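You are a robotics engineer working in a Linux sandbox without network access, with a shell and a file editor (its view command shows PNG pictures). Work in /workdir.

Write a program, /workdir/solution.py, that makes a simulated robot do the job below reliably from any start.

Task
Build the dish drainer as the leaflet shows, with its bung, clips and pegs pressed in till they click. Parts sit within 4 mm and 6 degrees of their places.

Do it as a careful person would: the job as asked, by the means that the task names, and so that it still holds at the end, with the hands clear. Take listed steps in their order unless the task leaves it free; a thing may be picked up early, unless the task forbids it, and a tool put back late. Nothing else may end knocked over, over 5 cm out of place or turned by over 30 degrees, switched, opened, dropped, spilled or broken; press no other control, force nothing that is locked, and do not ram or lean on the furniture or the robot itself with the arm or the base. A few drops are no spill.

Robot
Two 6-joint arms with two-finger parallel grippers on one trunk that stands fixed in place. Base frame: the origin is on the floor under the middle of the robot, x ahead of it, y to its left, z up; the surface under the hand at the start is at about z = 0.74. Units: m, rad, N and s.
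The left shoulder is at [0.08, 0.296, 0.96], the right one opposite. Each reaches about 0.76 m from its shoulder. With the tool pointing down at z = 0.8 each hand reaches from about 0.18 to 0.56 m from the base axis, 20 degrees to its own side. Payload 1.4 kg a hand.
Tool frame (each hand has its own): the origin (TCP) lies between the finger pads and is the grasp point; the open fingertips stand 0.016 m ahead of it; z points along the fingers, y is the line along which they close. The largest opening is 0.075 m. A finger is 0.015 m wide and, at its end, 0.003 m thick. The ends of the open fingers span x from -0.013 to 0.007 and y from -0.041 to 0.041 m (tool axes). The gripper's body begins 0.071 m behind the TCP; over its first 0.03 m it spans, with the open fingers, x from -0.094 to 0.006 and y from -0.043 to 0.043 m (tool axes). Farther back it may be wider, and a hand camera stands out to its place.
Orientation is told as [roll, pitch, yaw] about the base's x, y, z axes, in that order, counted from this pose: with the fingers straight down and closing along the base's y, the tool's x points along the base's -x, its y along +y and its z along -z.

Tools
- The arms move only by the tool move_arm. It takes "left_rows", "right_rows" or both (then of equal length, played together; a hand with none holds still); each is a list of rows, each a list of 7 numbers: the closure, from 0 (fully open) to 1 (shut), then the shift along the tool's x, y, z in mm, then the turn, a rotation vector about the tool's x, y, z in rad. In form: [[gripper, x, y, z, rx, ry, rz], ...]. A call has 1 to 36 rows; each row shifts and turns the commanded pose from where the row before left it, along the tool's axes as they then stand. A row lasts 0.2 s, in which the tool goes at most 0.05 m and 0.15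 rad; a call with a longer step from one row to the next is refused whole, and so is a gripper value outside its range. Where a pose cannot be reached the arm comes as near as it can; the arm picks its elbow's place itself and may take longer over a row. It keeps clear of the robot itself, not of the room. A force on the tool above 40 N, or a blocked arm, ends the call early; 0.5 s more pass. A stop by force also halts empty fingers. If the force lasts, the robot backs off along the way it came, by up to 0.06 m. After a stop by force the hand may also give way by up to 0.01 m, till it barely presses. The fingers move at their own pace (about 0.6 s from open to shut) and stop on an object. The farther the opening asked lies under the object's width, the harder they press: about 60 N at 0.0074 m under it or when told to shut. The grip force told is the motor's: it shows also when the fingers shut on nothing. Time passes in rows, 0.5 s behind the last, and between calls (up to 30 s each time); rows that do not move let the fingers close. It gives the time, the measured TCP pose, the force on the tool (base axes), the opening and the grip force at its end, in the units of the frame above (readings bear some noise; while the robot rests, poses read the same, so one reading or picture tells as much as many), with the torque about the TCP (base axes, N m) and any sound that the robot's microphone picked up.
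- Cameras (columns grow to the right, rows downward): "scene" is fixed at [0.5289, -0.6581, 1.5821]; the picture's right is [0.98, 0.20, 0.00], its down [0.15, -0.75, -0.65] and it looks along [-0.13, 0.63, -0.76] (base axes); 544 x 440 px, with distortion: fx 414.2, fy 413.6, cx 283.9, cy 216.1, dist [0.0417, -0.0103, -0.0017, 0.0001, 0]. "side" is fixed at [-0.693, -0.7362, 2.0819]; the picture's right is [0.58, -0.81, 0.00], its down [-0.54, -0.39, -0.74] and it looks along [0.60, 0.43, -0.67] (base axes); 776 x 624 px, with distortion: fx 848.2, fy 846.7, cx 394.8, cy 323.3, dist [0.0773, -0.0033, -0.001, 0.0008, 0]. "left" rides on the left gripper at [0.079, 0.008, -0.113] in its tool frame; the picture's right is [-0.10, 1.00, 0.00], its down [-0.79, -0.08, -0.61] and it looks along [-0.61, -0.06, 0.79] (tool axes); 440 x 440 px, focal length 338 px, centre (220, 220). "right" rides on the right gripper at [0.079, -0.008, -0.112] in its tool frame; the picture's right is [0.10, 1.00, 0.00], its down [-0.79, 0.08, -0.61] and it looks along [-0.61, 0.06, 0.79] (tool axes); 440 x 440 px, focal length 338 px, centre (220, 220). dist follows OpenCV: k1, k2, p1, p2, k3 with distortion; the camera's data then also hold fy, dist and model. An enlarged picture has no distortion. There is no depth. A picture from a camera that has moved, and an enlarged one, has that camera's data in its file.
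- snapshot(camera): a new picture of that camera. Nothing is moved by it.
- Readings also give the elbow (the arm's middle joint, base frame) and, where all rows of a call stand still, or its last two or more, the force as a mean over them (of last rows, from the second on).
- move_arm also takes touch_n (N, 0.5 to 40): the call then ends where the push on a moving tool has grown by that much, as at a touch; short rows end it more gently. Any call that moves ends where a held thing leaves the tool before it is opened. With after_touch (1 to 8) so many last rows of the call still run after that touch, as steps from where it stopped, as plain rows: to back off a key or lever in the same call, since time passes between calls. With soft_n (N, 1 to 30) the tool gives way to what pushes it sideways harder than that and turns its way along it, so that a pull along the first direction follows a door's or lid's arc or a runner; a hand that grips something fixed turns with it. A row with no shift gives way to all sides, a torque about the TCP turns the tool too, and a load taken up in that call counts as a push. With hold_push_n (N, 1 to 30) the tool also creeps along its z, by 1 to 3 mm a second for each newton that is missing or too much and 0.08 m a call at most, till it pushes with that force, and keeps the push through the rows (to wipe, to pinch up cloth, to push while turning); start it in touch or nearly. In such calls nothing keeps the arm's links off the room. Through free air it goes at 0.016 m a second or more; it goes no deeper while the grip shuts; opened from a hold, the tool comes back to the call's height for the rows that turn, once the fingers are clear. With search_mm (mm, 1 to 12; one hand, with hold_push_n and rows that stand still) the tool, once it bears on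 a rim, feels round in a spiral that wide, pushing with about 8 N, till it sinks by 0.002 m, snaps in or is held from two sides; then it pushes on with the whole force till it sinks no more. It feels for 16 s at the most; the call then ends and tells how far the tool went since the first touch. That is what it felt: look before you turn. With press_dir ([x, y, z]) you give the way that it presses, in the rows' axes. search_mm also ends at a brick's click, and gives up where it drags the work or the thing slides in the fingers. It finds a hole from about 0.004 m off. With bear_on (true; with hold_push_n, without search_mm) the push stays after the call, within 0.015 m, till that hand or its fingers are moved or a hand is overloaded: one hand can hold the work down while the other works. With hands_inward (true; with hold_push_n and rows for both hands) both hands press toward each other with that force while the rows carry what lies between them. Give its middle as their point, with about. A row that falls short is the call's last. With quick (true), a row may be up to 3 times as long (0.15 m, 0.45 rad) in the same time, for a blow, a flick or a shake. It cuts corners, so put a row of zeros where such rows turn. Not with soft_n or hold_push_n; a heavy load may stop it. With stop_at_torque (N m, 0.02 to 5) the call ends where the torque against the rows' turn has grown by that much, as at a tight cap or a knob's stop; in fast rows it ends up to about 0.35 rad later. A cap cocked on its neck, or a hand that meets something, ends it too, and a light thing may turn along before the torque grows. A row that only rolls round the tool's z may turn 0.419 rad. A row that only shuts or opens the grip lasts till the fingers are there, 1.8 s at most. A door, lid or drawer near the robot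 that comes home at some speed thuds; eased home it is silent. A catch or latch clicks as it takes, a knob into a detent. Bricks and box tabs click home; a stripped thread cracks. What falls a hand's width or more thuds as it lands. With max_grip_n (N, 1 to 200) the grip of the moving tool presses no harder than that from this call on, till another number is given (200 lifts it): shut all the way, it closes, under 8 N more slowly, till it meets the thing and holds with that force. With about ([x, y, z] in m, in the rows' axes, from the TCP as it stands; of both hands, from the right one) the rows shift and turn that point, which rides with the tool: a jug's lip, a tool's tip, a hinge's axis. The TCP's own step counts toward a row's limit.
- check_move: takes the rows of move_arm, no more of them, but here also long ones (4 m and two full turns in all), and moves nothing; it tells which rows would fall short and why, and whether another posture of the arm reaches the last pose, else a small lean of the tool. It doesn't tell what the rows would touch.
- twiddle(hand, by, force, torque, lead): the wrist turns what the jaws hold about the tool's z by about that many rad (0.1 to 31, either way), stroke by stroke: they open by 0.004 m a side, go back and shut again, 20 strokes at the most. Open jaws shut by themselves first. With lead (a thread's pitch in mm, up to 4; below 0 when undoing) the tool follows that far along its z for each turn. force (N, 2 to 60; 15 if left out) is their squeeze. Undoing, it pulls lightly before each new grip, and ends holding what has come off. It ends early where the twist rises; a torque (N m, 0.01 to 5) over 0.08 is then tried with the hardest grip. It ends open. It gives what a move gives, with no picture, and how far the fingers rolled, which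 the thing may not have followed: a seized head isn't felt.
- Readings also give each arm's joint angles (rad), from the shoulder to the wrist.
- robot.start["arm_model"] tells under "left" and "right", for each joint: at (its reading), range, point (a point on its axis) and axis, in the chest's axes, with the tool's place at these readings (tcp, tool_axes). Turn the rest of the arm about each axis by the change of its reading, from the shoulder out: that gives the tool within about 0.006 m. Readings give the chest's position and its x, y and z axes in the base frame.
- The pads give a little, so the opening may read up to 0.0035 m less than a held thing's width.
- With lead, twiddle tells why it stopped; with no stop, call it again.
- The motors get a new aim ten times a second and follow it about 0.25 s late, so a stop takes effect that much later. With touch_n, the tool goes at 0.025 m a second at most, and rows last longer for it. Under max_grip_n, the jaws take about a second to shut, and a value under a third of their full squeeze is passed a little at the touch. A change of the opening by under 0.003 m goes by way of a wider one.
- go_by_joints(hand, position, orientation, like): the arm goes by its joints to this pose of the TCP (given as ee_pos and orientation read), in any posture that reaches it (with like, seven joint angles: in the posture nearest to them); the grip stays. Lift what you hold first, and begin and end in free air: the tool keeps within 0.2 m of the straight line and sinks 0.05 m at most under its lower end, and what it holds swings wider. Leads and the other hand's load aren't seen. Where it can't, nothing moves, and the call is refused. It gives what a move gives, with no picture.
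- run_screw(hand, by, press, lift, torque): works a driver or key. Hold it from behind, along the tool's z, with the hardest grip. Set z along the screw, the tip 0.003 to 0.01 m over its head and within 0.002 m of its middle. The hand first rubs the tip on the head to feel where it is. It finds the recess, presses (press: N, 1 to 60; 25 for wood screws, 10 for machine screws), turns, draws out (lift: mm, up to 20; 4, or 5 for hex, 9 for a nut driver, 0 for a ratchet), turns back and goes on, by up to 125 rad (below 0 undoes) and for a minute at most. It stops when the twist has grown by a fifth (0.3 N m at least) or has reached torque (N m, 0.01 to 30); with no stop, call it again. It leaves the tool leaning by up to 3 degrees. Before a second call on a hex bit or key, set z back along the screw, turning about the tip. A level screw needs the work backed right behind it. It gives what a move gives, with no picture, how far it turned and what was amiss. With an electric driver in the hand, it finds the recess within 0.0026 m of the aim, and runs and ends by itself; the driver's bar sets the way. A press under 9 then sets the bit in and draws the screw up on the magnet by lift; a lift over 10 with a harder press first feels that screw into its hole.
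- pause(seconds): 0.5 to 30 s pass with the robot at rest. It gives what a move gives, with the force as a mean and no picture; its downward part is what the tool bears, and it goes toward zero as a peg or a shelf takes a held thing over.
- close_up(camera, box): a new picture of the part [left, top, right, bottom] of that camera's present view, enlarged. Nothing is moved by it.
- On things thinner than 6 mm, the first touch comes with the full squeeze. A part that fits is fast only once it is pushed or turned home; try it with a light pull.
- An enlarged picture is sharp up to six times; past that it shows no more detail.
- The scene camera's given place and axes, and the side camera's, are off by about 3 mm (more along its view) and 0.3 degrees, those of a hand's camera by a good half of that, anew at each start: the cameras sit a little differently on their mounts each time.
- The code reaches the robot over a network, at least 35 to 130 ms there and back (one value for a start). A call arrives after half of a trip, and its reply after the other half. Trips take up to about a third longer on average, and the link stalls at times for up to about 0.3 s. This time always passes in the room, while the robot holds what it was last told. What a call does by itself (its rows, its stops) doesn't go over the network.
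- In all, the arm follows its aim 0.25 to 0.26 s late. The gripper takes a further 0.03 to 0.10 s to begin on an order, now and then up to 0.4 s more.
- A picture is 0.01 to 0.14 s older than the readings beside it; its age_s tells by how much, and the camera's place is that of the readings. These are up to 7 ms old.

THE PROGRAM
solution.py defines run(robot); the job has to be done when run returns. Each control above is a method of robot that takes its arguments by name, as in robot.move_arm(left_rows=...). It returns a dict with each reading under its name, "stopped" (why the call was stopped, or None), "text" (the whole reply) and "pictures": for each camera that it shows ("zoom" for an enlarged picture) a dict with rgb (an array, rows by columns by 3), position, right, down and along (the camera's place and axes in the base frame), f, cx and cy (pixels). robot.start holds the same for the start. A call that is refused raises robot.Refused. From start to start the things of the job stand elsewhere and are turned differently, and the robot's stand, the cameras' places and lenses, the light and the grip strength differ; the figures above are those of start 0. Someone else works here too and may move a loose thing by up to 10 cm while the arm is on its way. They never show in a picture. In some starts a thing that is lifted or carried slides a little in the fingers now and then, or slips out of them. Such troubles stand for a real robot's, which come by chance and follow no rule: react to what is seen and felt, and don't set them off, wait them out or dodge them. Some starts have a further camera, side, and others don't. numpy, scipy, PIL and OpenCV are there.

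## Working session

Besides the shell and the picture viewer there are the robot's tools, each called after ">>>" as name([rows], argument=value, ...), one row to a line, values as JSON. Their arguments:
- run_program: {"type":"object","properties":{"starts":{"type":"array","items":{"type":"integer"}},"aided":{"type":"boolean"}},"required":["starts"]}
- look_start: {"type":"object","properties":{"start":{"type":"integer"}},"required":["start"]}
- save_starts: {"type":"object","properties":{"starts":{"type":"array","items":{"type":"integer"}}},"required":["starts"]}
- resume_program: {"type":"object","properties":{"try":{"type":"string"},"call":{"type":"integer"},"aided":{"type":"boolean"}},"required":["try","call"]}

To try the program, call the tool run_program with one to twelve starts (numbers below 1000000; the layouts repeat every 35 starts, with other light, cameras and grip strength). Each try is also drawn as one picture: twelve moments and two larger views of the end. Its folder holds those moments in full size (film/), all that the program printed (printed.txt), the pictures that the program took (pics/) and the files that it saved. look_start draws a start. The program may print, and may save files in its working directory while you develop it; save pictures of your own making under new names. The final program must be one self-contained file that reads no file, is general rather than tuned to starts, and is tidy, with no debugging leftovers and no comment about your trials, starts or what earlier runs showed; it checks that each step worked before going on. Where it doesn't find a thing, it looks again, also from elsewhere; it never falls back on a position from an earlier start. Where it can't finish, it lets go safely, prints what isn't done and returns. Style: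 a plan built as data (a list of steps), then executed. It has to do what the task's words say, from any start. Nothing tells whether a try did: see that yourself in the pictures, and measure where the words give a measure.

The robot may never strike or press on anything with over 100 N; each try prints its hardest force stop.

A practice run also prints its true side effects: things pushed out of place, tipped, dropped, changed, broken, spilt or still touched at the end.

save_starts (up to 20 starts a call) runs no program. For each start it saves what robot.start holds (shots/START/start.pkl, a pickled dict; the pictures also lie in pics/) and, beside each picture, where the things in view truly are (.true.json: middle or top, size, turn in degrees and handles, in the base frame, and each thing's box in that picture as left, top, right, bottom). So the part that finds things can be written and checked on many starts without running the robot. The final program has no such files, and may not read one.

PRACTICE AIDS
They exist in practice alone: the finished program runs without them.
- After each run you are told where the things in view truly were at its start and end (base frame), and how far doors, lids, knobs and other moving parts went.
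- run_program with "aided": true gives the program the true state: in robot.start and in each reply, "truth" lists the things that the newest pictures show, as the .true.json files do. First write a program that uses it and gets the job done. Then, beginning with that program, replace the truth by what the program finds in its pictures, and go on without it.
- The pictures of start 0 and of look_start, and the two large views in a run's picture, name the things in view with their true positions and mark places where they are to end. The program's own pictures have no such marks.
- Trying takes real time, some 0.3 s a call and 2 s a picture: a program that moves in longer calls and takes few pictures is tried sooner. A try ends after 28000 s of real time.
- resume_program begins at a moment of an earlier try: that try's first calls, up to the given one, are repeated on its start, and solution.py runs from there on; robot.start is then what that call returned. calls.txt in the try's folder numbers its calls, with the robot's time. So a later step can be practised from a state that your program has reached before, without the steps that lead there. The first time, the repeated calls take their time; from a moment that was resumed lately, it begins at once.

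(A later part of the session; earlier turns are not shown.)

```bash
cd /workdir && cat src/g_cell.py src/c_qkinds.py
```

```text
# ---------------------------------------------------------------- the workplace as seen so far

class Thing(Frame):
    def __init__(self, belief, kind):
        super().__init__(belief)
        self.kind, self.shape, self.known, self.fitted, self.pinned = kind, kind.shape, False, False, False

    def looseness(self, shift_mm, turn_deg):
        """The covariance for a shift and a turn about its middle: along the pads that hold it, or a fixture's along the table."""
        pivot, covariance = pose(self.shape.middle), spread(shift_mm, turn_deg)
        if isinstance(self.parent, Hand):
            pivot, covariance = inverse(self.local) @ PAD, covariance * ([1, 0.002] * 3 if self.pinned else [1, 0.05, 1, 1, 1, 1])
        elif not self.kind.grips:
            covariance = covariance * [1, 1, 0, 0, 0, 0.2]
        free = np.diag(1 - np.r_[0, 0, 0, np.zeros(3) if self.kind.axis is None else self.kind.axis]) @ carry_twist(pivot)
        return free @ covariance @ free.T

    @property
    def corners(self):
        return apply(self.place, self.shape.frame)

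    @property
    def middle(self):
        return apply(self.place, self.shape.middle[None])[0]


class Cell:
    """The robot, its cameras and the things before it."""

    SURE_FIT, GOOD_ENDS, ENOUGH_EDGE = 0.6, 0.28, 80
    ALIKE = {"steel": ("black", "plastic"), "black": ("steel",), "wood": ("brown",)}

    def __init__(self, robot):
        self.robot = robot = Link(robot)
        self.belief, self.random = Belief(), np.random.default_rng(0)
        self.table = Frame(self.belief, None, level(0, 0, TABLE_Z), spread(np.array([0, 0, 1]), 0))
        self.arms = [Arm(robot, name, self.belief) for name in HANDS]
        self.cameras = [Camera(robot, name, self.belief) for name in ("scene", "side") if name in robot.start["pictures"]]
        self.stock = {name: [Thing(self.belief, kind) for _ in range(kind.count)] for name, kind in KINDS.items()}
        self.beam, self.tray, self.holder, self.cradle = (self.stock[name][0] for name in ("beam", "tray", "holder", "cradle"))
        self.beam.loosen(spread(0.5, 0.03))
        self.beam.known = True
        self.attempt, self.mishaps = None, []  # an arm and its tool's pose: the latest hold, and those that went wrong
        self.faults, self.extent = [], self.table_extent()
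        self.room = [(POSTS, np.eye(4)), (WALL, level(0, self.extent[1, 1]))]

    def table_extent(self):
        """The table's corners, near right and far left. A wall with a window sill runs along its left edge."""
        middle, half, step = np.array([0.55, 0.05]), np.array([0.5, 0.8]), 5 * MM
        green = sum(Search(c.lens, colour_maps(c.lens)["table"], middle, half, TABLE_Z, step).flat > 0.6 for c in self.cameras) > 0
        ends = [np.flatnonzero(green.sum(axis) > 20) for axis in (0, 1)]
        if min(map(len, ends)) < 80:
            return np.array([middle - 0.8 * half, middle + 0.7 * half])
        return middle - half + np.array([cells[[0, -1]] for cells in ends]).T * step

    @property
    def things(self):
        return [thing for group in self.stock.values() for thing in group if thing.known]

    def sway(self, lean_deg):
        """The rack has been touched: it may have shifted, its sides rocked in their slots, and its rods slid."""
        self.tray.loosen(self.tray.looseness(0.2, 0.15))
        for thing in self.things:
            if thing.fitted and thing.kind.name == "side":
                thing.loosen(spread(np.array([0.1, 0.2, 0]), np.array([lean_deg, 0, 0])))
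            elif thing.fitted and thing.kind.name == "rod":
                thing.loosen(spread(np.array([0.1, lean_deg, 0]), 0))

    def pack(self, fixture):
        """Count the parts in a fixture as pieces of it, till they have been seen one by one."""
        parts = [thing for group in self.stock.values() for thing in group if thing.parent is fixture]
        pieces = [Solid(apply(part.local, solid.corners) / MM, solid.material) for part in parts for solid in part.shape.solids]
        fixture.shape = Shape(fixture.kind.shape.solids + pieces, 5)
        for part in parts:
            part.known = False

    def over_tray(self, place):
        return self.tray.known and (abs((inverse(self.tray.place) @ place)[:2, 3]) < TRAY.high[:2]).all()

    def other(self, arm):
        return self.arms[arm is self.arms[0]]

    def robot_scene(self, camera):
        return self.room[:1] + [piece for arm in self.arms for i, piece in enumerate(arm.body(arm.hand.q, arm.gap))
                                if arm.camera is not camera or i < 3]

    def backdrop(self, camera, without):
        """All that is known but one thing, in a camera's axes."""
        scene = [(t.shape, t.place) for t in self.things if t is not without] + [(TABLE, self.table.place)]
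        back = inverse(camera.place)
        return [(shape, back @ place) for shape, place in scene + self.robot_scene(camera)]

    def fit(self, camera, view, thing, covariance=None, tries=1):
        """The best fit of a thing's edges in a picture, near where it is expected."""
        relative, doubt = self.belief.doubt(thing, camera)
        covariance = doubt if covariance is None else covariance
        view.place, others = camera.place, self.backdrop(camera, thing)
        best = Fit(view, [(thing.shape, relative)] + others, covariance)
        for _ in range(tries - 1):
            if best.score > self.SURE_FIT and best.ends > self.GOOD_ENDS:
                break
            start = nudged(relative, self.random.multivariate_normal(np.zeros(6), covariance))
            best = max(best, Fit(view, [(thing.shape, start)] + others, covariance / 2), key=lambda fit: fit.score + fit.ends / 3)
        return best

    def measure(self, camera, view, thing, tries=1, good=None):
        """Learn from a picture where a thing is. Gives whether it was seen there."""
        fit, good = self.fit(camera, view, thing, tries=tries), good or thing.kind.good_fit
        movable = not thing.fitted if thing.kind.grips else camera in self.cameras
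        if fit.count and thing.known and movable and (fit.score < good + 0.1 or fit.surprise > 4):
            relative, doubt = self.belief.doubt(thing, camera)
            slack = doubt + thing.looseness(4, 4)
            wide = self.fit(camera, view, thing, slack, 3)
            better = wide.score > max(fit.score + 0.14, good + 0.08) or (fit.surprise > 4 and wide.score > self.SURE_FIT)
            if better and wide.count >= self.ENOUGH_EDGE:
                off = np.linalg.solve(slack @ wide.information + np.eye(6), slack @ wide.information @ difference(relative, wide.place))
                thing.loosen(thing.looseness(1.5 + np.linalg.norm(off[:3]) / MM / 2, 1 + np.linalg.norm(off[3:]) / DEG / 2))
                fit = wide
        seen = fit.score > good and fit.surprise < 5
        if seen:
            trust = np.clip((fit.score - thing.kind.good_fit + 0.07) / 0.3, 0, 1) ** 2
            self.belief.learn(thing, camera, fit.place, fit.information * trust, fit.gradient * trust)
            self.keep_up(thing)
        return seen

    def keep_up(self, thing):
        """Nothing that lies on the table reaches down into it."""
        for _ in range(2 * (thing.parent is self.table)):
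            lowest = thing.shape.corners[apply(thing.local, thing.shape.corners)[:, 2].argmin()]
            depth, up = -apply(thing.local, lowest[None])[0, 2], thing.local[2, :3]
            slope = np.r_[up, np.cross(lowest, up)]
            if depth > MM:
                self.belief.learn(thing, self.table, shifted(thing.local, Z * depth), np.outer(slope, slope) / (0.5 * MM) ** 2)

    def look(self, camera, things, points=None, tries=1, good=None):
        """Take a picture of some points, or of the last thing, and measure each thing in it. Gives those seen."""
        points = things[-1].corners if points is None else points
        doubt = np.sqrt(np.trace(self.belief.doubt(things[-1], camera)[1][:3, :3]))
        view = camera.shoot(np.vstack([points + step * (2 * doubt + 5 * MM) for step in (X, Y, -X, -Y)]))
        return [thing for thing in things if view and self.measure(camera, view, thing, tries, good)]

    def refind(self, camera, thing, shift_mm, turn_deg, margin=0.08):
        """Seek a thing that may have slid and turned by about this much."""
        slack = thing.looseness(shift_mm, turn_deg)
        view = camera.shoot(np.vstack([thing.corners + step * 2 * shift_mm * MM for step in (X, Y, Z, -X, -Y, -Z)]))
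        fit = view and self.fit(camera, view, thing, self.belief.doubt(thing, camera)[1] + slack, 14)
        if not fit or fit.score < thing.kind.good_fit + margin or fit.count < self.ENOUGH_EDGE:
            return False
        thing.loosen(slack * 4)
        self.belief.learn(thing, camera, fit.place, fit.information, fit.gradient)
        self.keep_up(thing)
        return True

    def measure_fingers(self, arm):
        """Learn where the hand's camera sits from where the fingers show in its picture."""
        shape = Shape([Solid(solid.corners / MM + Y * side * arm.gap / MM / 2, "robot")
                       for side in (-1, 1) for solid in FINGERS[side].solids[:2]])
        view = arm.camera.shoot(apply(arm.hand.place, shape.frame))
        relative, covariance = self.belief.doubt(arm.hand, arm.camera)
        fit = Fit(view, [(shape, relative)] + self.backdrop(arm.camera, None), covariance)
        if fit.score > 0.55:
            self.belief.learn(arm.hand, arm.camera, fit.place, fit.information, fit.gradient)

    # ---- finding things anew

    def suits(self, camera, view, colour):
        """For each pixel, from 1 where it has a colour to -1 where not; 0 where something known explains it."""
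        alike = self.ALIKE.get(colour, ()) + (colour,)
        back = inverse(camera.place)

        def uncovered(scene, counts=None):
            scene = [(shape, back @ place) for shape, place in scene if apply(back @ place, shape.frame)[:, 2].max() > 0]
            return 1.0 - cv2.dilate(silhouette(scene, view.project, view.size, counts), np.ones((5, 5)))

        if not view.colours:
            bare = uncovered([(t.shape, t.place) for t in self.things] + self.robot_scene(camera)) * view.shows(self.extent, TABLE_Z)
            view.colours = colour_maps(view, bare.astype(np.float32))
        suits = np.maximum(2 * view.colours[colour] - 1, -uncovered([(t.shape, t.place) for t in self.things if t.kind.grips]))
        if colour == "brown":  # anything but a floor may look brown on its shady side
            suits = np.minimum(suits, uncovered([(t.shape, t.place) for t in self.things], lambda solid: solid.high[2] > BOARD * MM))
        explained = [(t.shape, t.place) for t in self.things if t.kind.colour in alike] + self.robot_scene(camera)
        return (suits * uncovered(explained) * (view.image.sum(2) > 0)).astype(np.float32)

    def guesses(self, camera, view, kind, zone, fallen=False):
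        """Where in a zone of the table a picture seems to show a kind of thing, likeliest first."""
        shape, floor, found = self.missing(kind)[0].shape, self.table.place[2, 3], []
        sizes = np.sort(shape.high - shape.low)
        step, pitch = np.clip(sizes[1] / 12, 1.5 * MM, 5 * MM), max(0.06, sizes[1] * 0.7)
        view.place, suits = camera.place, self.suits(camera, view, kind.colour)
        for rest in kind.rests if fallen else kind.rests[:1]:
            period = 360 if rest[2, 2] < 0.99 else 180 if kind.axis is Y else 360 / len(kind.twins)
            yaws = np.arange(0, period, np.clip(sizes[1] / sizes[2] * 60, 4, 8)) * DEG
            search = Search(view, suits, zone.mean(0), np.ptp(zone, axis=0) / 2, floor + apply(rest, shape.middle[None])[0, 2], step)
            spots = search.spots(pitch, sizes[1] * min(sizes[2], pitch) * 0.3)
            found += search.best(shape, [level(x, y, floor, yaw) @ rest for x, y in spots for yaw in yaws], pitch * 0.6, 4 * step)
        kept = []
        for score, place in sorted(found, key=lambda guess: -guess[0]):
            on_table = ((place[:2, 3] > self.extent[0] - 0.01) & (place[:2, 3] < self.extent[1] + 0.01)).all()
            if score > 0.3 and on_table and all(distance(place, other) > 0.03 or angle(place @ kind.twins, other).min() > 0.4 for _, other in kept):
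                kept.append((score, place))
        return sorted(kept, key=lambda guess: 0.2 * self.over_tray(guess[1]) - guess[0])

    def likeness(self, camera, view, thing, relative):
        """How well the colours inside and round a silhouette bear out a thing at this pose, up to 1."""
        kind, scene = thing.kind, [(thing.shape, relative)]

        def mean(colour, mask):
            return (self.suits(camera, view, colour) * mask).sum() / max(mask.sum(), 1)

        inside = silhouette(scene, view.project, view.size)
        around = cv2.dilate(inside, np.ones((2 * int(6 * MM * view.f / relative[2, 3]) + 3,) * 2)) - inside
        colours = {solid.material for solid in kind.shape.solids} - {"hole"}
        within = min(mean(colour, silhouette(scene, view.project, view.size, lambda solid: solid.material == colour))
                     for colour in colours)
        return 0.6 * within - 0.4 * mean(kind.colour, around)

    def merit(self, camera, view, thing, fit):
        """How well a picture bears out a fit: about 1.6 for the true thing, and 0 if its edges alone rule it out."""
        sound = fit.score > thing.kind.good_fit and fit.ends > self.GOOD_ENDS and fit.count >= self.ENOUGH_EDGE
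        return fit.score + fit.ends + self.likeness(camera, view, thing, fit.place) / 2 if sound else 0.0

    def rival_merit(self, camera, view, thing, fit):
        """How well the same blot in a picture does for the other kind of clip."""
        rival = self.stock["long clip" if thing.kind.name == "handle clip" else "handle clip"][0]
        others = self.backdrop(camera, thing)
        fits = [Fit(view, [(rival.shape, fit.place @ at_mm(x, 0, 0))] + others, spread(np.array([5, 2, 1]), 2)) for x in (-16, 0, 16)]
        return self.merit(camera, view, rival, max(fits, key=lambda other: other.score + other.ends / 3))

    def bed(self, shape, place, rise):
        """How high over the table a guess lies on known things, if it is moved by `rise` for each metre."""
        def depths(height):
            spots = apply(shifted(place, rise * height), shape.skin[::5])
            return np.min([t.shape.distance(apply(inverse(t.place), spots), 0.02) for t in self.things], 0)

        if depths(0).min() > 4 * MM:
            return 0.0
        return next((height for height in np.arange(7, 30, 3) * MM if (depths(height) < -MM).mean() < 0.06), 7 * MM)

    def confirm(self, camera, thing, place):
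        """Check a guess in an enlarged picture, and take it on if it holds."""
        rise = camera.place[:3, 3] - apply(place, thing.shape.middle[None])[0]
        rise /= rise[2]
        height = self.bed(thing.shape, place, rise) if thing.kind.grips else 0.0
        lean = 0.2 if place[2, 2] > 0.99 and not height else max(1.5, 0.5 + height / MM / 2, 7 * (thing.kind.name == "peg"))
        lifted = np.r_[rise * (5 * MM + height / 3 if height else 0.3 * MM), 0, 0, 0]
        upright = carry_twist(pose(thing.shape.middle, place[:3, :3].T))

        def doubt(shift_mm, turn_deg):
            return upright @ (spread(np.array([shift_mm, shift_mm, 0.1]), np.array([lean, lean, turn_deg])) + np.outer(lifted, lifted)) @ upright.T

        before = thing.parent, thing.local
        thing.reset(self.table, inverse(self.table.place) @ shifted(place, rise * height), doubt(40, 20))
        view = camera.shoot(np.vstack([thing.corners + step * 0.015 for step in (X, Y, -X, -Y)]))
        askew = np.sqrt(np.diag(self.belief.doubt(self.table, camera)[1])[3:].mean()) / DEG
        fit = view and self.fit(camera, view, thing, doubt(7, 5) + spread(2.3 + 3 * askew, 0.2 + askew), tries=5 + int(3 * askew))
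        merit = self.merit(camera, view, thing, fit) if fit else 0.0
        if merit > thing.kind.good_merit and not (thing.kind.straddles and self.rival_merit(camera, view, thing, fit) > merit):
            self.belief.learn(thing, camera, fit.place, fit.information, fit.gradient)
            self.keep_up(thing)
            thing.known = True
        else:
            thing.reset(*before, doubt(5, 3))
        say('     confirm',tag(thing),thing.known,'merit %.2f'%merit,(apply(place,thing.shape.middle[None])[0]*1e3).round(),'up',place[2,:3].round(1),'h %.0f'%(height*1e3))  #D

    def missing(self, kind):
        return [thing for thing in self.stock[kind.name] if not thing.known]

    def find(self, camera, kinds, zone, fallen):
        """Look for the missing things of some kinds in one picture of a zone."""
        corners = np.array([(x, y, self.table.place[2, 3] + z) for x in zone[:, 0] for y in zone[:, 1] for z in (0, 0.08)])
        view = camera.shoot(corners) if any(map(self.missing, kinds)) else None
        for kind in kinds if view else ():
            for _, place in self.guesses(camera, view, kind, zone, fallen)[:len(self.missing(kind)) + 3] if self.missing(kind) else ():
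                if self.missing(kind) and not any(t.known and distance(t.place, place) < 0.012 for t in self.stock[kind.name]):
                    self.confirm(camera, self.missing(kind)[0], place)

# ---------------------------------------------------------------- kinds of things and ways to hold them

PAD = at_mm(0, 0, 9)


@dataclass
class Grip:
    place: np.ndarray  # the tool's pose in the part's axes
    width: float
    cost: float
    skew: float = 0.0  # the angle between the pads and the faces that they close on


def grips(spots, closing, width, tilts, skews=(0,), both_ways=False, down=-Z):
    """Grips with the pads at (x, y, z, cost) spots, leaning about the line along which they close."""
    return [Grip(at_mm(x, y, z) @ pose(turn=np.c_[np.cross(way, down), way, down] @ rot(X * skew * DEG) @ rot(-Y * tilt * DEG))
                 @ inverse(PAD), width * MM, cost + (skew / 20) ** 2, skew * DEG)
            for x, y, z, cost in spots for tilt in tilts for skew in skews for way in (closing, -closing)[:1 + both_ways]]


def turns(axis, step):
    return pose(turn=rot(np.arange(0, 360, step)[:, None] * DEG * axis))


@dataclass(eq=False)
class Kind:
    name: str
    shape: Shape
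    colour: str
    count: int = 1
    twins: np.ndarray = field(default_factory=lambda: turns(Z, 360))  # the turns that leave it looking the same
    grips: list = field(default_factory=list)
    axis: np.ndarray = None  # if it is round
    sunk: float = 0.0  # how deep it sits in its seat
    slant: tuple = (0, 0)  # tilts (degrees) that dip its foot into the seat along x and y; below 0 if it hooks over it
    bite: float = 4 * MM  # how far it has to dip in till the seat guides it
    draw: float = 4.0  # the sideways force that its seat can take
    rough: list = field(default_factory=list)  # grips that only do for fetching it from an awkward place
    falls: tuple = ()  # the turns (degrees) in which it may lie after a fall
    prone: list = field(default_factory=list)  # the grips for it then

    @cached_property
    def rests(self):
        """Its poses on a level floor with its middle over the origin: upright, then fallen."""
        places = pose(turn=rot(np.array([(0, 0, 0), *self.falls]) * DEG))
        return [shifted(place, -np.r_[(place[:3, :3] @ self.shape.middle)[:2], min(0, *apply(place, self.shape.corners)[:, 2])])
                for place in places]

    @property
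    def good_fit(self):
        """The share of its outline that has to show in a picture; steel mirrors what lies round it."""
        return 0.3 if self.colour == "steel" else 0.42

    @property
    def good_merit(self):
        """How well a picture has to bear out a find; any two straight edges do for a peg or the divider."""
        return 1.05 if self.stands else 1.3

    @property
    def straddles(self):
        return self.name.endswith("clip")

    def slants(self):
        """The ways in which it can be drawn into its seat, each with the shift and tilt to start from."""
        along, across = self.slant
        ways = [unit(np.array([x, y, 0])) for x in ((-1, 1) if along else (0,)) for y in (-1, 1)]
        return [(way, np.r_[-1.7 * MM * way, np.sign(way[[1, 0]]) * [-across * DEG, along * DEG], 0]) for way in ways]

    @property
    def stands(self):
        return self.name not in ("divider", "peg")

    @property
    def foot(self):
        """Two points far apart that tell whether it is in its seat."""
        half = self.shape.high * (X, Y)[self.shape.high[:2].argmax()]
        return np.array([half, -half])


TILTS = (-25, -12, 0, 10, 20, 30, 40, 50, 60)
LOW_TILTS = (-15, 0, 15, 30)
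SKEWS = (-36, -27, -18, -9, 0, 9, 18, 27, 36)
KINDS = {kind.name: kind for kind in (
    Kind("beam", BEAM, "black"),
    Kind("tray", TRAY, "plastic"),
    Kind("leaflet", LEAFLET, "plastic"),
    Kind("holder", HOLDER, "wood"),
    Kind("cradle", CRADLE, "wood", 1, turns(Z, 180)),
    Kind("side", SIDE, "brown", 2, sunk=21 * MM, slant=(1.2, 8),
         grips=grips([(30, 0, 94, 0), (42, 0, 100, 0.2), (30, 0, 75, 0.2), (0, 0, 33, 0.6), (-35, 0, 33, 3), (72, 0, 97, 2.5)],
                     Y, 8, TILTS, both_ways=True),
         falls=((90, 0, 0), (-90, 0, 0)),
         prone=[grip for face in (1, -1) for grip in grips([(x, face * y, LOW_TOP / 2, y / 5 - x / 50) for x in (-12, -38, -64) for y in (3.7, 5)],
                                                           Z, LOW_TOP, LOW_TILTS, both_ways=True, down=-Y * face)]),
    Kind("peg", PEG, "brown", 4, turns(Z, 15), axis=Z, sunk=11 * MM, slant=(8, 8),
         grips=grips([(0, 0, 60, 0), (0, 0, 80, 0.1)], Y, 12, TILTS), falls=((0, 91.4, 0), (0, 72, 0), (0, 108, 0)),
         prone=grips([(x, 0, z, x / 5) for x in (1.5, 4) for z in (24, 36, 48, 90)], Y, 12, LOW_TILTS, both_ways=True, down=-X)),
    Kind("divider", DIVIDER, "black", 1, turns(Z, 180), sunk=81 * MM, slant=(12, 12), bite=8 * MM, draw=1.2,
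         grips=grips([(0, y, z, abs(y) / 60 + (z < 90) / 3) for y in (0, -13, 13) for z in (94, 68, 48, 32)],
                     X, 3, (-60, -50, -38, *TILTS, 70)) + grips([(0, 0, 94.5, 1.5)], Y, 39, TILTS),
         falls=((0, 90, 0),),
         prone=grips([(x, 0, z, x - 5) for x in (5.8, 7) for z in (15, 35, 55)], Y, 39, (-10, 0, 10), both_ways=True, down=-X)),
    Kind("pot", POT, "plastic", 1, turns(Z, 180), sunk=14 * MM, slant=(2, 4),
         grips=grips([(0, 0, 70, 0), (25, 0, 70, 0.5), (-25, 0, 70, 0.5)], Y, 46, TILTS)
         + grips([(x, 21.5, 73, 1) for x in (-26, 26)], Y, 2.9, TILTS[:-3], both_ways=True)
         + grips([(46.5, 0, 73, 1.2)], X, 2.9, TILTS[:-3], both_ways=True),
         rough=grips([(x, 0, 76, 0) for x in (-36, 0, 36)], Y, 46, TILTS[2::2], SKEWS[2:-2:2])
         + grips([(x, 21.5, 77, 1) for x in (-30, 30)], Y, 2.9, TILTS[::2], SKEWS, True)
         + grips([(46.5, 0, 77, 1)], X, 2.9, TILTS[::2], SKEWS, True)),
    Kind("bung", BUNG, "blue", 1, turns(Z, 15), axis=Z, sunk=6 * MM, slant=(6, 6),
         grips=grips([(0, 0, 19, 0)], Y, 12, TILTS[1:4]) + grips([(0, 0, 21.5, 0.2)], Y, 12, TILTS),
         rough=grips([(0, 0, 21.5, 0)], Y, 12, TILTS, SKEWS), falls=((0, 116.6, 0), (0, 51, 0))),
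    Kind("handle clip", HANDLE_CLIP, "black", 2, turns(Z, 180), sunk=9 * MM, slant=(0, -12),
         grips=grips([(0, 0, 18, 0), (0, 0, 20, 0.3), (12, 0, 19, 0.5), (-12, 0, 19, 0.5)], Y, 14.6, TILTS),
         rough=grips([(0, 0, 43.4, 0), (-22, 0, 42, 0.4), (22, 0, 42, 0.4), (-29, 0, 32, 0.7), (29, 0, 32, 0.7)], Y, 9.8, TILTS[::2], SKEWS),
         falls=((93, 0, 0),),
         prone=grips([(x, y, 27, y / 5) for x in (-29, 29) for y in (1, 3.5)], X, 9.8, LOW_TILTS, both_ways=True, down=-Y)),
    Kind("long clip", LONG_CLIP, "black", 2, turns(Z, 180), sunk=9 * MM, slant=(0, -12),
         grips=grips([(0, 0, 17, 0), (0, 0, 19, 0.3), (20, 0, 18, 0.6), (-20, 0, 18, 0.6)], Y, 14.6, TILTS),
         rough=grips([(x, 0, 14, abs(x) / 80) for x in (-42, 0, 42)], Y, 14.6, TILTS[::2], SKEWS),
         falls=((90, 0, 0), (0, 180, 0)),
         prone=grips([(x, y, 13.35, y / 5) for x in (-42, 42) for y in (0.5, 3)], Z, 7.7, LOW_TILTS, both_ways=True, down=-Y)
         + grips([(x, 0, z, 0) for x in (-42, 42) for z in (9.5, 7)], Y, 14.6, (*LOW_TILTS, 45), both_ways=True, down=Z)),
    Kind("rod", ROD, "steel", 7, (turns(Z, 180)[:, None] @ turns(Y, 6)).reshape(-1, 4, 4), axis=Y, sunk=13 * MM, slant=(0, -2.5),
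         grips=grips([(0, y, 1.5, (y / 40) ** 2) for y in (0, -20, 20, -40, 40)], X, 10, (-30, -15, 0, 15, 30, 45)),
         rough=grips([(0, y, z, (y / 70) ** 2 + (z - 1.5) ** 2 / 3) for y in (-99, -80, -55, 0, 55, 80, 99) for z in (1.5, 3, 4.3, 5.3)],
                     X, 10, (-30, -15, 0, 14, 26, 36, 45))),
)}
```

```bash
cd /workdir && cat src/i_survey.py src/j_grasp.py src/k_plan.py
```

```text
# ---------------------------------------------------------------- getting to know the workplace

def travel(cell, arm, goal):
    load = arm.held and (arm.held.shape, arm.held.local)
    if not arm.follow(Space(cell, arm).route(goal, arm.gap, load)):
        raise Trouble("the %s arm was stopped on its way" % arm.name)


TABLE_TOP = np.array([(x, y, TABLE_Z) for x in np.arange(0.18, 0.72, 0.04) for y in np.arange(-0.52, 0.6, 0.04)])


def hidden(cell, arm, q, spots):
    """Which spots an arm in this posture hides from the scene camera."""
    lens = cell.cameras[0].lens
    back = inverse(lens.place)
    return lens.cast([(shape, back @ place) for shape, place in arm.body(q, arm.OPEN)], lens.project(apply(back, spots)))[0] >= 0


def park(cell, arm, work=(), spots=TABLE_TOP):
    """Fold an arm back to where it hides the fewest spots, away from the poses that the other hand is to work in."""
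    other = cell.other(arm)
    bodies = [piece for tool in work for piece in other.body(other.hand.joints_for(tool)[0], other.OPEN)]
    inward = np.arange(-20 if arm.name == "left" else -95, 81, 25) * DEG  # the left arm has the wall beside it
    postures = np.array([[arm.side * swivel, -0.55, 1.95, 1.35, np.pi / 2, 0] for swivel in inward])
    free = Space(cell, arm, also=bodies).clearance(postures, arm.OPEN, 0.03)
    costs = [hidden(cell, arm, q, spots).sum() + 4 * abs(q[0]) + 1e5 * (0.03 - clear) - 5 * np.allclose(q, arm.goal)
             + sum(500 * max(0, 0.36 - np.linalg.norm((arm.hand.pose_at(q) - tool)[:2, 3])) for tool in work)
             for q, clear in zip(postures, free)]
    goal = postures[np.argmin(costs)]
    if abs(goal - arm.goal).max() > 0.01:
        travel(cell, arm, goal)


def viewpoint(cell, arm, target, unlike=(), lowest=0.9, farthest=0.36):
    """A posture from which the hand's camera sees a point past the fingers, as unlike some others as may be."""
    count, mount = 600, arm.camera.local
    turn = Rotation.from_euler("zyx", cell.random.uniform(-1, 1, (count, 3)) * [2, 0.7, 0.7]).as_matrix() @ FINGERS_DOWN
    sight = mount[:3, 3] + (mount[:3, :3] @ unit(Z - 0.3 * Y)) * cell.random.uniform(farthest - 0.12, farthest, (count, 1))
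    places = pose(target - (turn @ sight[..., None])[..., 0], turn)
    postures, room = arm.hand.joints_for(places)
    postures = postures[(room > 0.12) & (places[:, 2, 3] > lowest) & (places[:, 0, 3] > 0.28 - 0.1 * (target[0] < 0.35))]
    novelty = np.minimum.reduce([np.linalg.norm(postures - q, axis=1) for q in unlike] + [np.full(len(postures), 1.3)])
    space = Space(cell, arm)
    for q in postures[np.argsort(0.25 * np.linalg.norm(postures - arm.goal, axis=1) - novelty)][:60]:
        if space.clearance(q[None], arm.gap, 0.05)[0] > 0.045:
            return q
    return None


def calibrate(cell, arm):
    """Look at the tray and its neighbours from several postures, to learn where the hand truly is."""
    used, successes = [], 0
    near = min((cell.holder, cell.cradle), key=lambda thing: np.linalg.norm(thing.middle - arm.kinematics.base))
    while successes < 5:
        if len(used) > 18:
            raise Trouble("the %s hand's camera does not make out the tray" % arm.name)
        thing = near if successes == 3 and len(used) < 6 and near.known else cell.tray
        q = viewpoint(cell, arm, thing.middle + Y * arm.side * 0.05 * (thing is cell.tray), used, 0.93 if successes < 2 else 0.87)
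        good = max(0.6 - 0.012 * (len(used) - successes), 0.48) if thing is cell.tray else 0.44
        used.append(arm.goal if q is None else q)
        if q is None:
            continue
        travel(cell, arm, q)
        if not cell.look(arm.camera, [thing], tries=8, good=good):
            arm.hand.forget(0.4)
            successes = min(successes, 2)
            if not cell.look(arm.camera, [thing], tries=14, good=good):
                continue
        successes += 1
        if successes in (1, 4):
            cell.measure_fingers(arm)
            arm.set_gap(0.03)
    park(cell, arm)


def stocked(cell):
    """Where the holder and the cradle keep their parts: kind, fixture and pose on it."""
    return [*(("side", cell.holder, at_mm(0, y, BOARD)) for y in HOLDER_SLOTS),
            *(("peg", cell.holder, at_mm(x, HOLDER_PEG_Y, BOARD + 3)) for x in HOLDER_PEGS),
            ("divider", cell.holder, at_mm(*HOLDER_DIVIDER, BOARD)),
            *(("rod", cell.cradle, at_mm(x, 0, CRADLE_ROD_Z)) for x in range(-120, 121, 40))]


def check_stock(cell, camera, kinds):
    """See which of the fixtures' places hold a missing part of some kinds."""
    for fixture in (cell.holder, cell.cradle):
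        places = [(KINDS[name], local) for name, owner, local in stocked(cell)
                  if owner is fixture and KINDS[name] in kinds and cell.missing(KINDS[name])]
        view = camera.shoot(np.vstack([fixture.corners + Z * rise for rise in (0, 0.08)])) if fixture.known and places else None
        if not view or not cell.measure(camera, view, fixture):
            continue
        fixture.shape = fixture.kind.shape
        for kind, local in places:
            if cell.missing(kind) and not any(t.known and distance(t.place, fixture.place @ local) < 0.025 for t in cell.stock[kind.name]):
                thing = cell.missing(kind)[0]
                thing.reset(fixture, local, spread(np.array([0.8, 6 if kind.name == "rod" else 0.8, 0.5]), np.array([1, 1, 0.5])))
                thing.known = cell.measure(camera, view, thing)


def zones(cell, middle, size):
    return np.clip(middle[:2] + np.array([[-1], [1]]) * size / 2, cell.extent[0] - 0.04, cell.extent[1] + 0.04)


def views_past_arms(cell):
    """The fixed cameras; and the scene camera again, with the arms parked elsewhere, while they have hidden anything."""
    yield from cell.cameras
    unseen = TABLE_TOP
    for _ in range(2):
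        unseen = unseen[np.any([hidden(cell, arm, arm.goal, unseen) for arm in cell.arms], 0)]
        if len(unseen) < 5:
            return
        for arm in cell.arms:
            park(cell, arm, spots=unseen)
        yield cell.cameras[0]


def in_sight(cell, camera, place, robot, spots):
    """Which spots a camera at this pose sees past the robot and the things."""
    back, lens = inverse(place), camera.lens
    own = apply(back, spots)
    pixels = lens.project(own)
    depth = lens.cast([(shape, back @ at) for shape, at in robot + [(t.shape, t.place) for t in cell.things]], pixels)[1]
    return lens.holds(pixels, 20) & (depth > own[:, 2]) & (own[:, 2] < (9 if camera in cell.cameras else 0.55))


def sweep(cell, kinds, areas, fallen):
    """Look over some zones from close by with the hands' cameras, each time where they have been seen least."""
    spots = TABLE_TOP + Z * 0.015
    wanted = np.any([((spots[:, :2] > low) & (spots[:, :2] < high)).all(1) for low, high in areas], 0) * 1.0
    for camera in cell.cameras:
        wanted[in_sight(cell, camera, camera.place, cell.robot_scene(camera), spots)] *= 0.6
    for _ in range(10):
        options = []
        for target in cell.random.choice(spots, 14, p=wanted / wanted.sum()) if any(map(cell.missing, kinds)) and wanted.any() else ():
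            arm = min(cell.arms, key=lambda a: np.linalg.norm(target - a.kinematics.base))
            q = viewpoint(cell, arm, target, farthest=0.44)
            if q is not None:
                body = arm.body(q, arm.gap)[:3]
                shown = in_sight(cell, arm.camera, body[2][1] @ arm.camera.local, body, spots)
                options.append((wanted @ shown, arm, q, shown))
        gain, arm, q, shown = max(options, key=lambda option: option[0], default=[0] * 4)
        say('sweep gain %.1f of %.1f'%(gain,wanted.sum()))  #D
        if gain < 2:
            return
        wanted[shown] *= 0.25
        with suppress(Trouble):
            park(cell, cell.other(arm))
            travel(cell, arm, q)
            check_stock(cell, arm.camera, kinds)
            cell.find(arm.camera, kinds, np.array([spots[shown].min(0) - 0.05, spots[shown].max(0) + 0.05])[:, :2], fallen)


def search_all(cell, names, spots, size, fallen=False):
    """Look for what is missing with the fixed cameras, then with those of the hands."""
    kinds, areas = [KINDS[name] for name in names], [zones(cell, spot, size) for spot in spots]
    for camera in views_past_arms(cell):
        check_stock(cell, camera, kinds)
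        for area in areas:
            cell.find(camera, kinds, area, fallen)
        if not any(map(cell.missing, kinds)):
            return
    sweep(cell, kinds, areas, fallen)


def whole_table(cell):
    return [cell.tray.middle + (x, y, 0) for x, y in ((-0.12, 0), (0, -0.36), (-0.02, 0.36))], np.array([0.66, 0.52])


def find_fixtures(cell, spots, size):
    """Look for the tray, the leaflet and the stands, and see which parts the stands hold."""
    search_all(cell, ("tray", "leaflet", "holder", "cradle"), spots, size)
    for arm in cell.arms:
        park(cell, arm)
    for camera in cell.cameras:
        if cell.tray.known:
            cell.look(camera, [cell.tray])
        check_stock(cell, camera, KINDS.values())
    for fixture in (cell.holder, cell.cradle):
        fixture.shape = fixture.kind.shape if fixture.known else fixture.shape


def follow_fixtures(cell):
    """Make sure that the tray and the stands are where they were, or find them anew. Gives those that have moved."""
    before = {fixture: fixture.place for fixture in (cell.tray, cell.holder, cell.cradle) if fixture.known}
    for fixture, place in before.items():
        fixture.known = any([cell.look(camera, [fixture]) for camera in cell.cameras])
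        if not fixture.known and fixture is not cell.tray:
            cell.pack(fixture)
    gone = [place[:3, 3] for fixture, place in before.items() if not fixture.known]
    if gone:
        find_fixtures(cell, gone, np.array([0.7, 0.8]))
        cell.tray.known = True  # if it is only hidden from the fixed cameras, those of the hands will see it
    return [fixture for fixture, place in before.items() if distance(place, fixture.place) > 4 * MM]


def survey(cell):
    """Find the tray and the parts, and learn how the cameras and arms truly stand."""
    for name, fixture, local in stocked(cell):
        if fixture is cell.holder:
            next(thing for thing in cell.stock[name] if thing.parent is None).reset(fixture, local, spread(0, 0))
    cell.pack(cell.holder)
    for arm in cell.arms:
        park(cell, arm)
    cell.look(cell.cameras[0], [cell.beam], tries=3, good=0.58)
    find_fixtures(cell, [np.array([0.5, 0.05, TABLE_Z])], np.array([0.8, 1.4]))
    if not cell.tray.known:
        raise Trouble("the tray is nowhere to be seen")
    for arm in cell.arms:
        calibrate(cell, arm)
    if not (cell.holder.known and cell.cradle.known):
        find_fixtures(cell, *whole_table(cell))
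    search_all(cell, ("side", "peg", "divider", "pot", "bung", "handle clip", "long clip", "rod"), *whole_table(cell))
    say('missing',[tag(t) for g in cell.stock.values() for t in g if not t.known]); checkpoint(cell,'survey')  #D


def recheck(cell, part):
    """Measure anew where the loose parts of a kind lie; those that don't show count as missing."""
    for thing in cell.stock[part]:
        if thing.known and not thing.fitted:
            thing.known = any([cell.refind(camera, thing, 6, 5) for camera in cell.cameras])


def take_stock(cell, part):
    """Find anew what has been lost from sight."""
    follow_fixtures(cell)
    for thing in cell.missing(KINDS[part]):
        if thing.parent is not None:
            search_all(cell, [part], [np.r_[thing.middle[:2], TABLE_Z]], np.array([0.42, 0.42]), fallen=True)
    search_all(cell, [part], *whole_table(cell), fallen=True)
    say('missing',[tag(t) for g in cell.stock.values() for t in g if not t.known])  #D

# ---------------------------------------------------------------- choosing how to take hold

@dataclass
class Hold:
    arm: Arm
    grip: Grip
    twin: np.ndarray
    aloft: bool
    opening: float = 0.0
    cost: float = 0.0

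    def tool(self, place, back=0.0):
        """The tool's pose for a thing at this pose, or some way back along the open fingers' way in."""
        tool = place @ self.twin @ self.grip.place
        return shifted(tool, -back * self.way(tool)) if back else tool

    def way(self, tool):
        return tool[:3, 2] if self.aloft else unit(-Z + tool[:3, 1] * tool[2, 1])


class Access:
    """The ways in which one arm can hold a kind of thing at one pose, and come and go."""

    HOVER = 45 * MM

    def __init__(self, space, kind, place, grips=None, aloft=False, seat=False):
        self.seat, self.least = seat, 6 * MM if aloft else space.least
        self.slanted = [nudged(shifted(place, Z * kind.sunk), twist) for _, twist in kind.slants()] * (seat and kind.straddles)
        self.space, self.kind, self.place, self.grips, self.aloft = space, kind, place, grips or kind.grips, aloft
        self.tools = place @ kind.twins @ np.array([grip.place for grip in self.grips])[:, None]
        self.rise, tools = 0.0 if aloft else max(kind.sunk + 20 * MM, self.HOVER), self.tools.reshape(-1, 4, 4)
        usable = (tools[:, 2, 2] < -0.2) & (abs(tools[:, 2, 1]) < 0.85)
        room = np.zeros(len(tools))
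        if usable.any():
            room[usable] = np.minimum(*(space.arm.hand.joints_for(shifted(tools[usable], Z * z))[1] for z in (-5 * MM, self.rise)))
        costs = 1.5 * (1 + tools[:, 2, 2]) + 3 * tools[:, 2, 1] ** 2 + (0.2 / np.maximum(room, 0.01)) ** 2
        sight = unit((inverse(tools @ space.arm.camera.local) @ place @ np.r_[Z * kind.sunk, 1])[:, :3])
        costs += (np.maximum(np.arccos(sight[:, 2]) - 25 * DEG, 0) / (11 * DEG)) ** 2 * seat
        for tool in space.mishaps:
            costs += 4 * np.exp(-(distance(tools, tool) / (15 * MM)) ** 2 - (angle(tools, tool) / (15 * DEG)) ** 2)
        self.costs = np.where(room > 0.04 + 15 * space.least, costs, np.inf).reshape(len(self.grips), -1)
        self.bounds, self.holds = self.costs.min(1), {}

    def hold(self, g):
        """The cheapest hold with one of the grips that keeps clear of everything, or None."""
        if g not in self.holds:
            best = None
            for t in np.argsort(self.costs[g])[:14]:
                if self.costs[g, t] + 0.3 < (best.cost if best else np.inf):
                    best = min(filter(None, (self.check(g, t), best)), key=lambda hold: hold.cost, default=None)
            self.holds[g], self.bounds[g] = best, best.cost if best else np.inf
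        return self.holds[g]

    def best(self, count):
        """The same access with only a few grips, the cheapest that work here."""
        own = np.array([grip.cost for grip in self.grips])
        order = (g for g in np.argsort(own + self.bounds) if np.isfinite(self.bounds[g]) and self.hold(g))
        grips = [self.grips[g] for g in itertools.islice(order, count)]
        return grips and Access(self.space, self.kind, self.place, grips)

    def check(self, g, t, space=None):
        hold, space, least = Hold(self.space.arm, self.grips[g], self.kind.twins[t], self.aloft), space or self.space, self.least
        tools = [hold.tool(self.place, back) for back in (0, 12 * MM, 28 * MM, self.HOVER)]
        postures, room = hold.arm.hand.joints_for(np.array(tools + [shifted(tools[0], Z * self.rise)]))
        found, holding = [], postures[:1]
        if self.slanted:
            tilted, spare = hold.arm.hand.joints_for(hold.tool(np.array(self.slanted)))
            room, holding = np.r_[room, spare + 0.02], np.r_[holding, tilted]
        for spare in (10 * MM, 5.5 * MM) if room.min() > 0.025 + 12 * self.space.least else ():
            opening = hold.grip.width + 2 * spare
            tips = 1.5 * MM + spare * abs(tools[0][2, 1])
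            clear = space.clearance(postures, opening, least + 10 * MM, least=least, tips=tips).min()
            if self.seat and clear > least:
                clear = min(clear, space.clearance(holding, hold.grip.width, least + 10 * MM, tips=tips).min())
            clear += 2 * MM - least
            if clear > 2 * MM:
                found.append(replace(hold, opening=opening, cost=self.costs[g, t] + (3 * MM / clear) ** 2 + (2.5 * MM / spare) ** 2))
            if clear > 7 * MM or clear < -6 * MM:
                break
        return min(found, key=lambda hold: hold.cost, default=None)


def cheapest(*accesses, under=np.inf):
    """One grip that suits all these accesses: its cost and the hold for each, or None."""
    own, best = np.array([grip.cost for grip in accesses[0].grips]), None
    for g in np.argsort(own + sum(access.bounds for access in accesses)):
        holds = [access.hold(g) for access in accesses if own[g] + sum(a.bounds[g] for a in accesses) + 0.3 < under]
        if len(holds) == len(accesses) and all(holds) and own[g] + sum(hold.cost for hold in holds) < under:
            under = own[g] + sum(hold.cost for hold in holds)
            best = (under, *holds)
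    return best

# ---------------------------------------------------------------- the plan

@dataclass(eq=False)
class Step:
    part: str
    seat: np.ndarray  # where the part belongs, in the axes of what carries it
    hosts: tuple = ()  # the steps whose parts carry it; without any, the tray does
    clicks: bool = False
    thing: Thing = None
    stand: Frame = None  # the table or a fixture, for a part that is only set down
    sunk: float = None  # how deep it sits there, if not as deep as in its own seat

    @property
    def on_table(self):
        return self.stand is not None and not isinstance(self.stand, Thing)

    @property
    def depth(self):
        return 0.0 if self.on_table else self.sunk or KINDS[self.part].sunk

    def carriers(self, cell):
        return [self.stand] if self.stand else [step.thing for step in self.hosts] or [cell.tray]

    def plumb(self, cell):
        """The seat's pose with each part under it exactly in its own seat."""
        return (self.hosts[0].plumb(cell) if self.hosts else self.carriers(cell)[0].place) @ self.seat

    def place(self, cell):
        places = [thing.place @ self.seat for thing in self.carriers(cell)]
        if len(places) == 1:
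            return places[0]
        along = unit(places[1][:3, 3] - places[0][:3, 3])
        across = unit(np.cross(along, Z))
        return pose((places[0][:3, 3] + places[1][:3, 3]) / 2, np.c_[across, along, np.cross(across, along)])


def leaflet():
    """The steps in the order that the leaflet shows."""
    sides = tuple(Step("side", at_mm(0, y, FLOOR)) for y in (-SLOT_Y, SLOT_Y))
    pot = Step("pot", at_mm(0, POCKET_Y, FLOOR))
    return [
        Step("bung", at_mm(DRAIN_X, 0, FLOOR), clicks=True),
        *sides[::-1],
        *(Step("rod", at_mm(x, 0, LOW_BED + 5), sides) for x in LOW_NOTCHES),
        *(Step("long clip", at_mm(np.mean(LOW_NOTCHES), 0, LOW_TOP - CLIP_LEG), (side,), clicks=True) for side in sides),
        *(Step("rod", at_mm(x, 0, HIGH_BED + 5), sides) for x in HIGH_NOTCHES),
        *(Step("handle clip", at_mm(np.mean(HIGH_NOTCHES), 0, HIGH_TOP - CLIP_LEG), (side,), clicks=True) for side in sides),
        *(Step("peg", at_mm(x, SOCKET_Y, SOCKET_TOP - PEG_SHANK), clicks=True) for x in SOCKET_XS),
        pot,
        Step("divider", at_mm(0, 0, 3), (pot,)),
    ]
```

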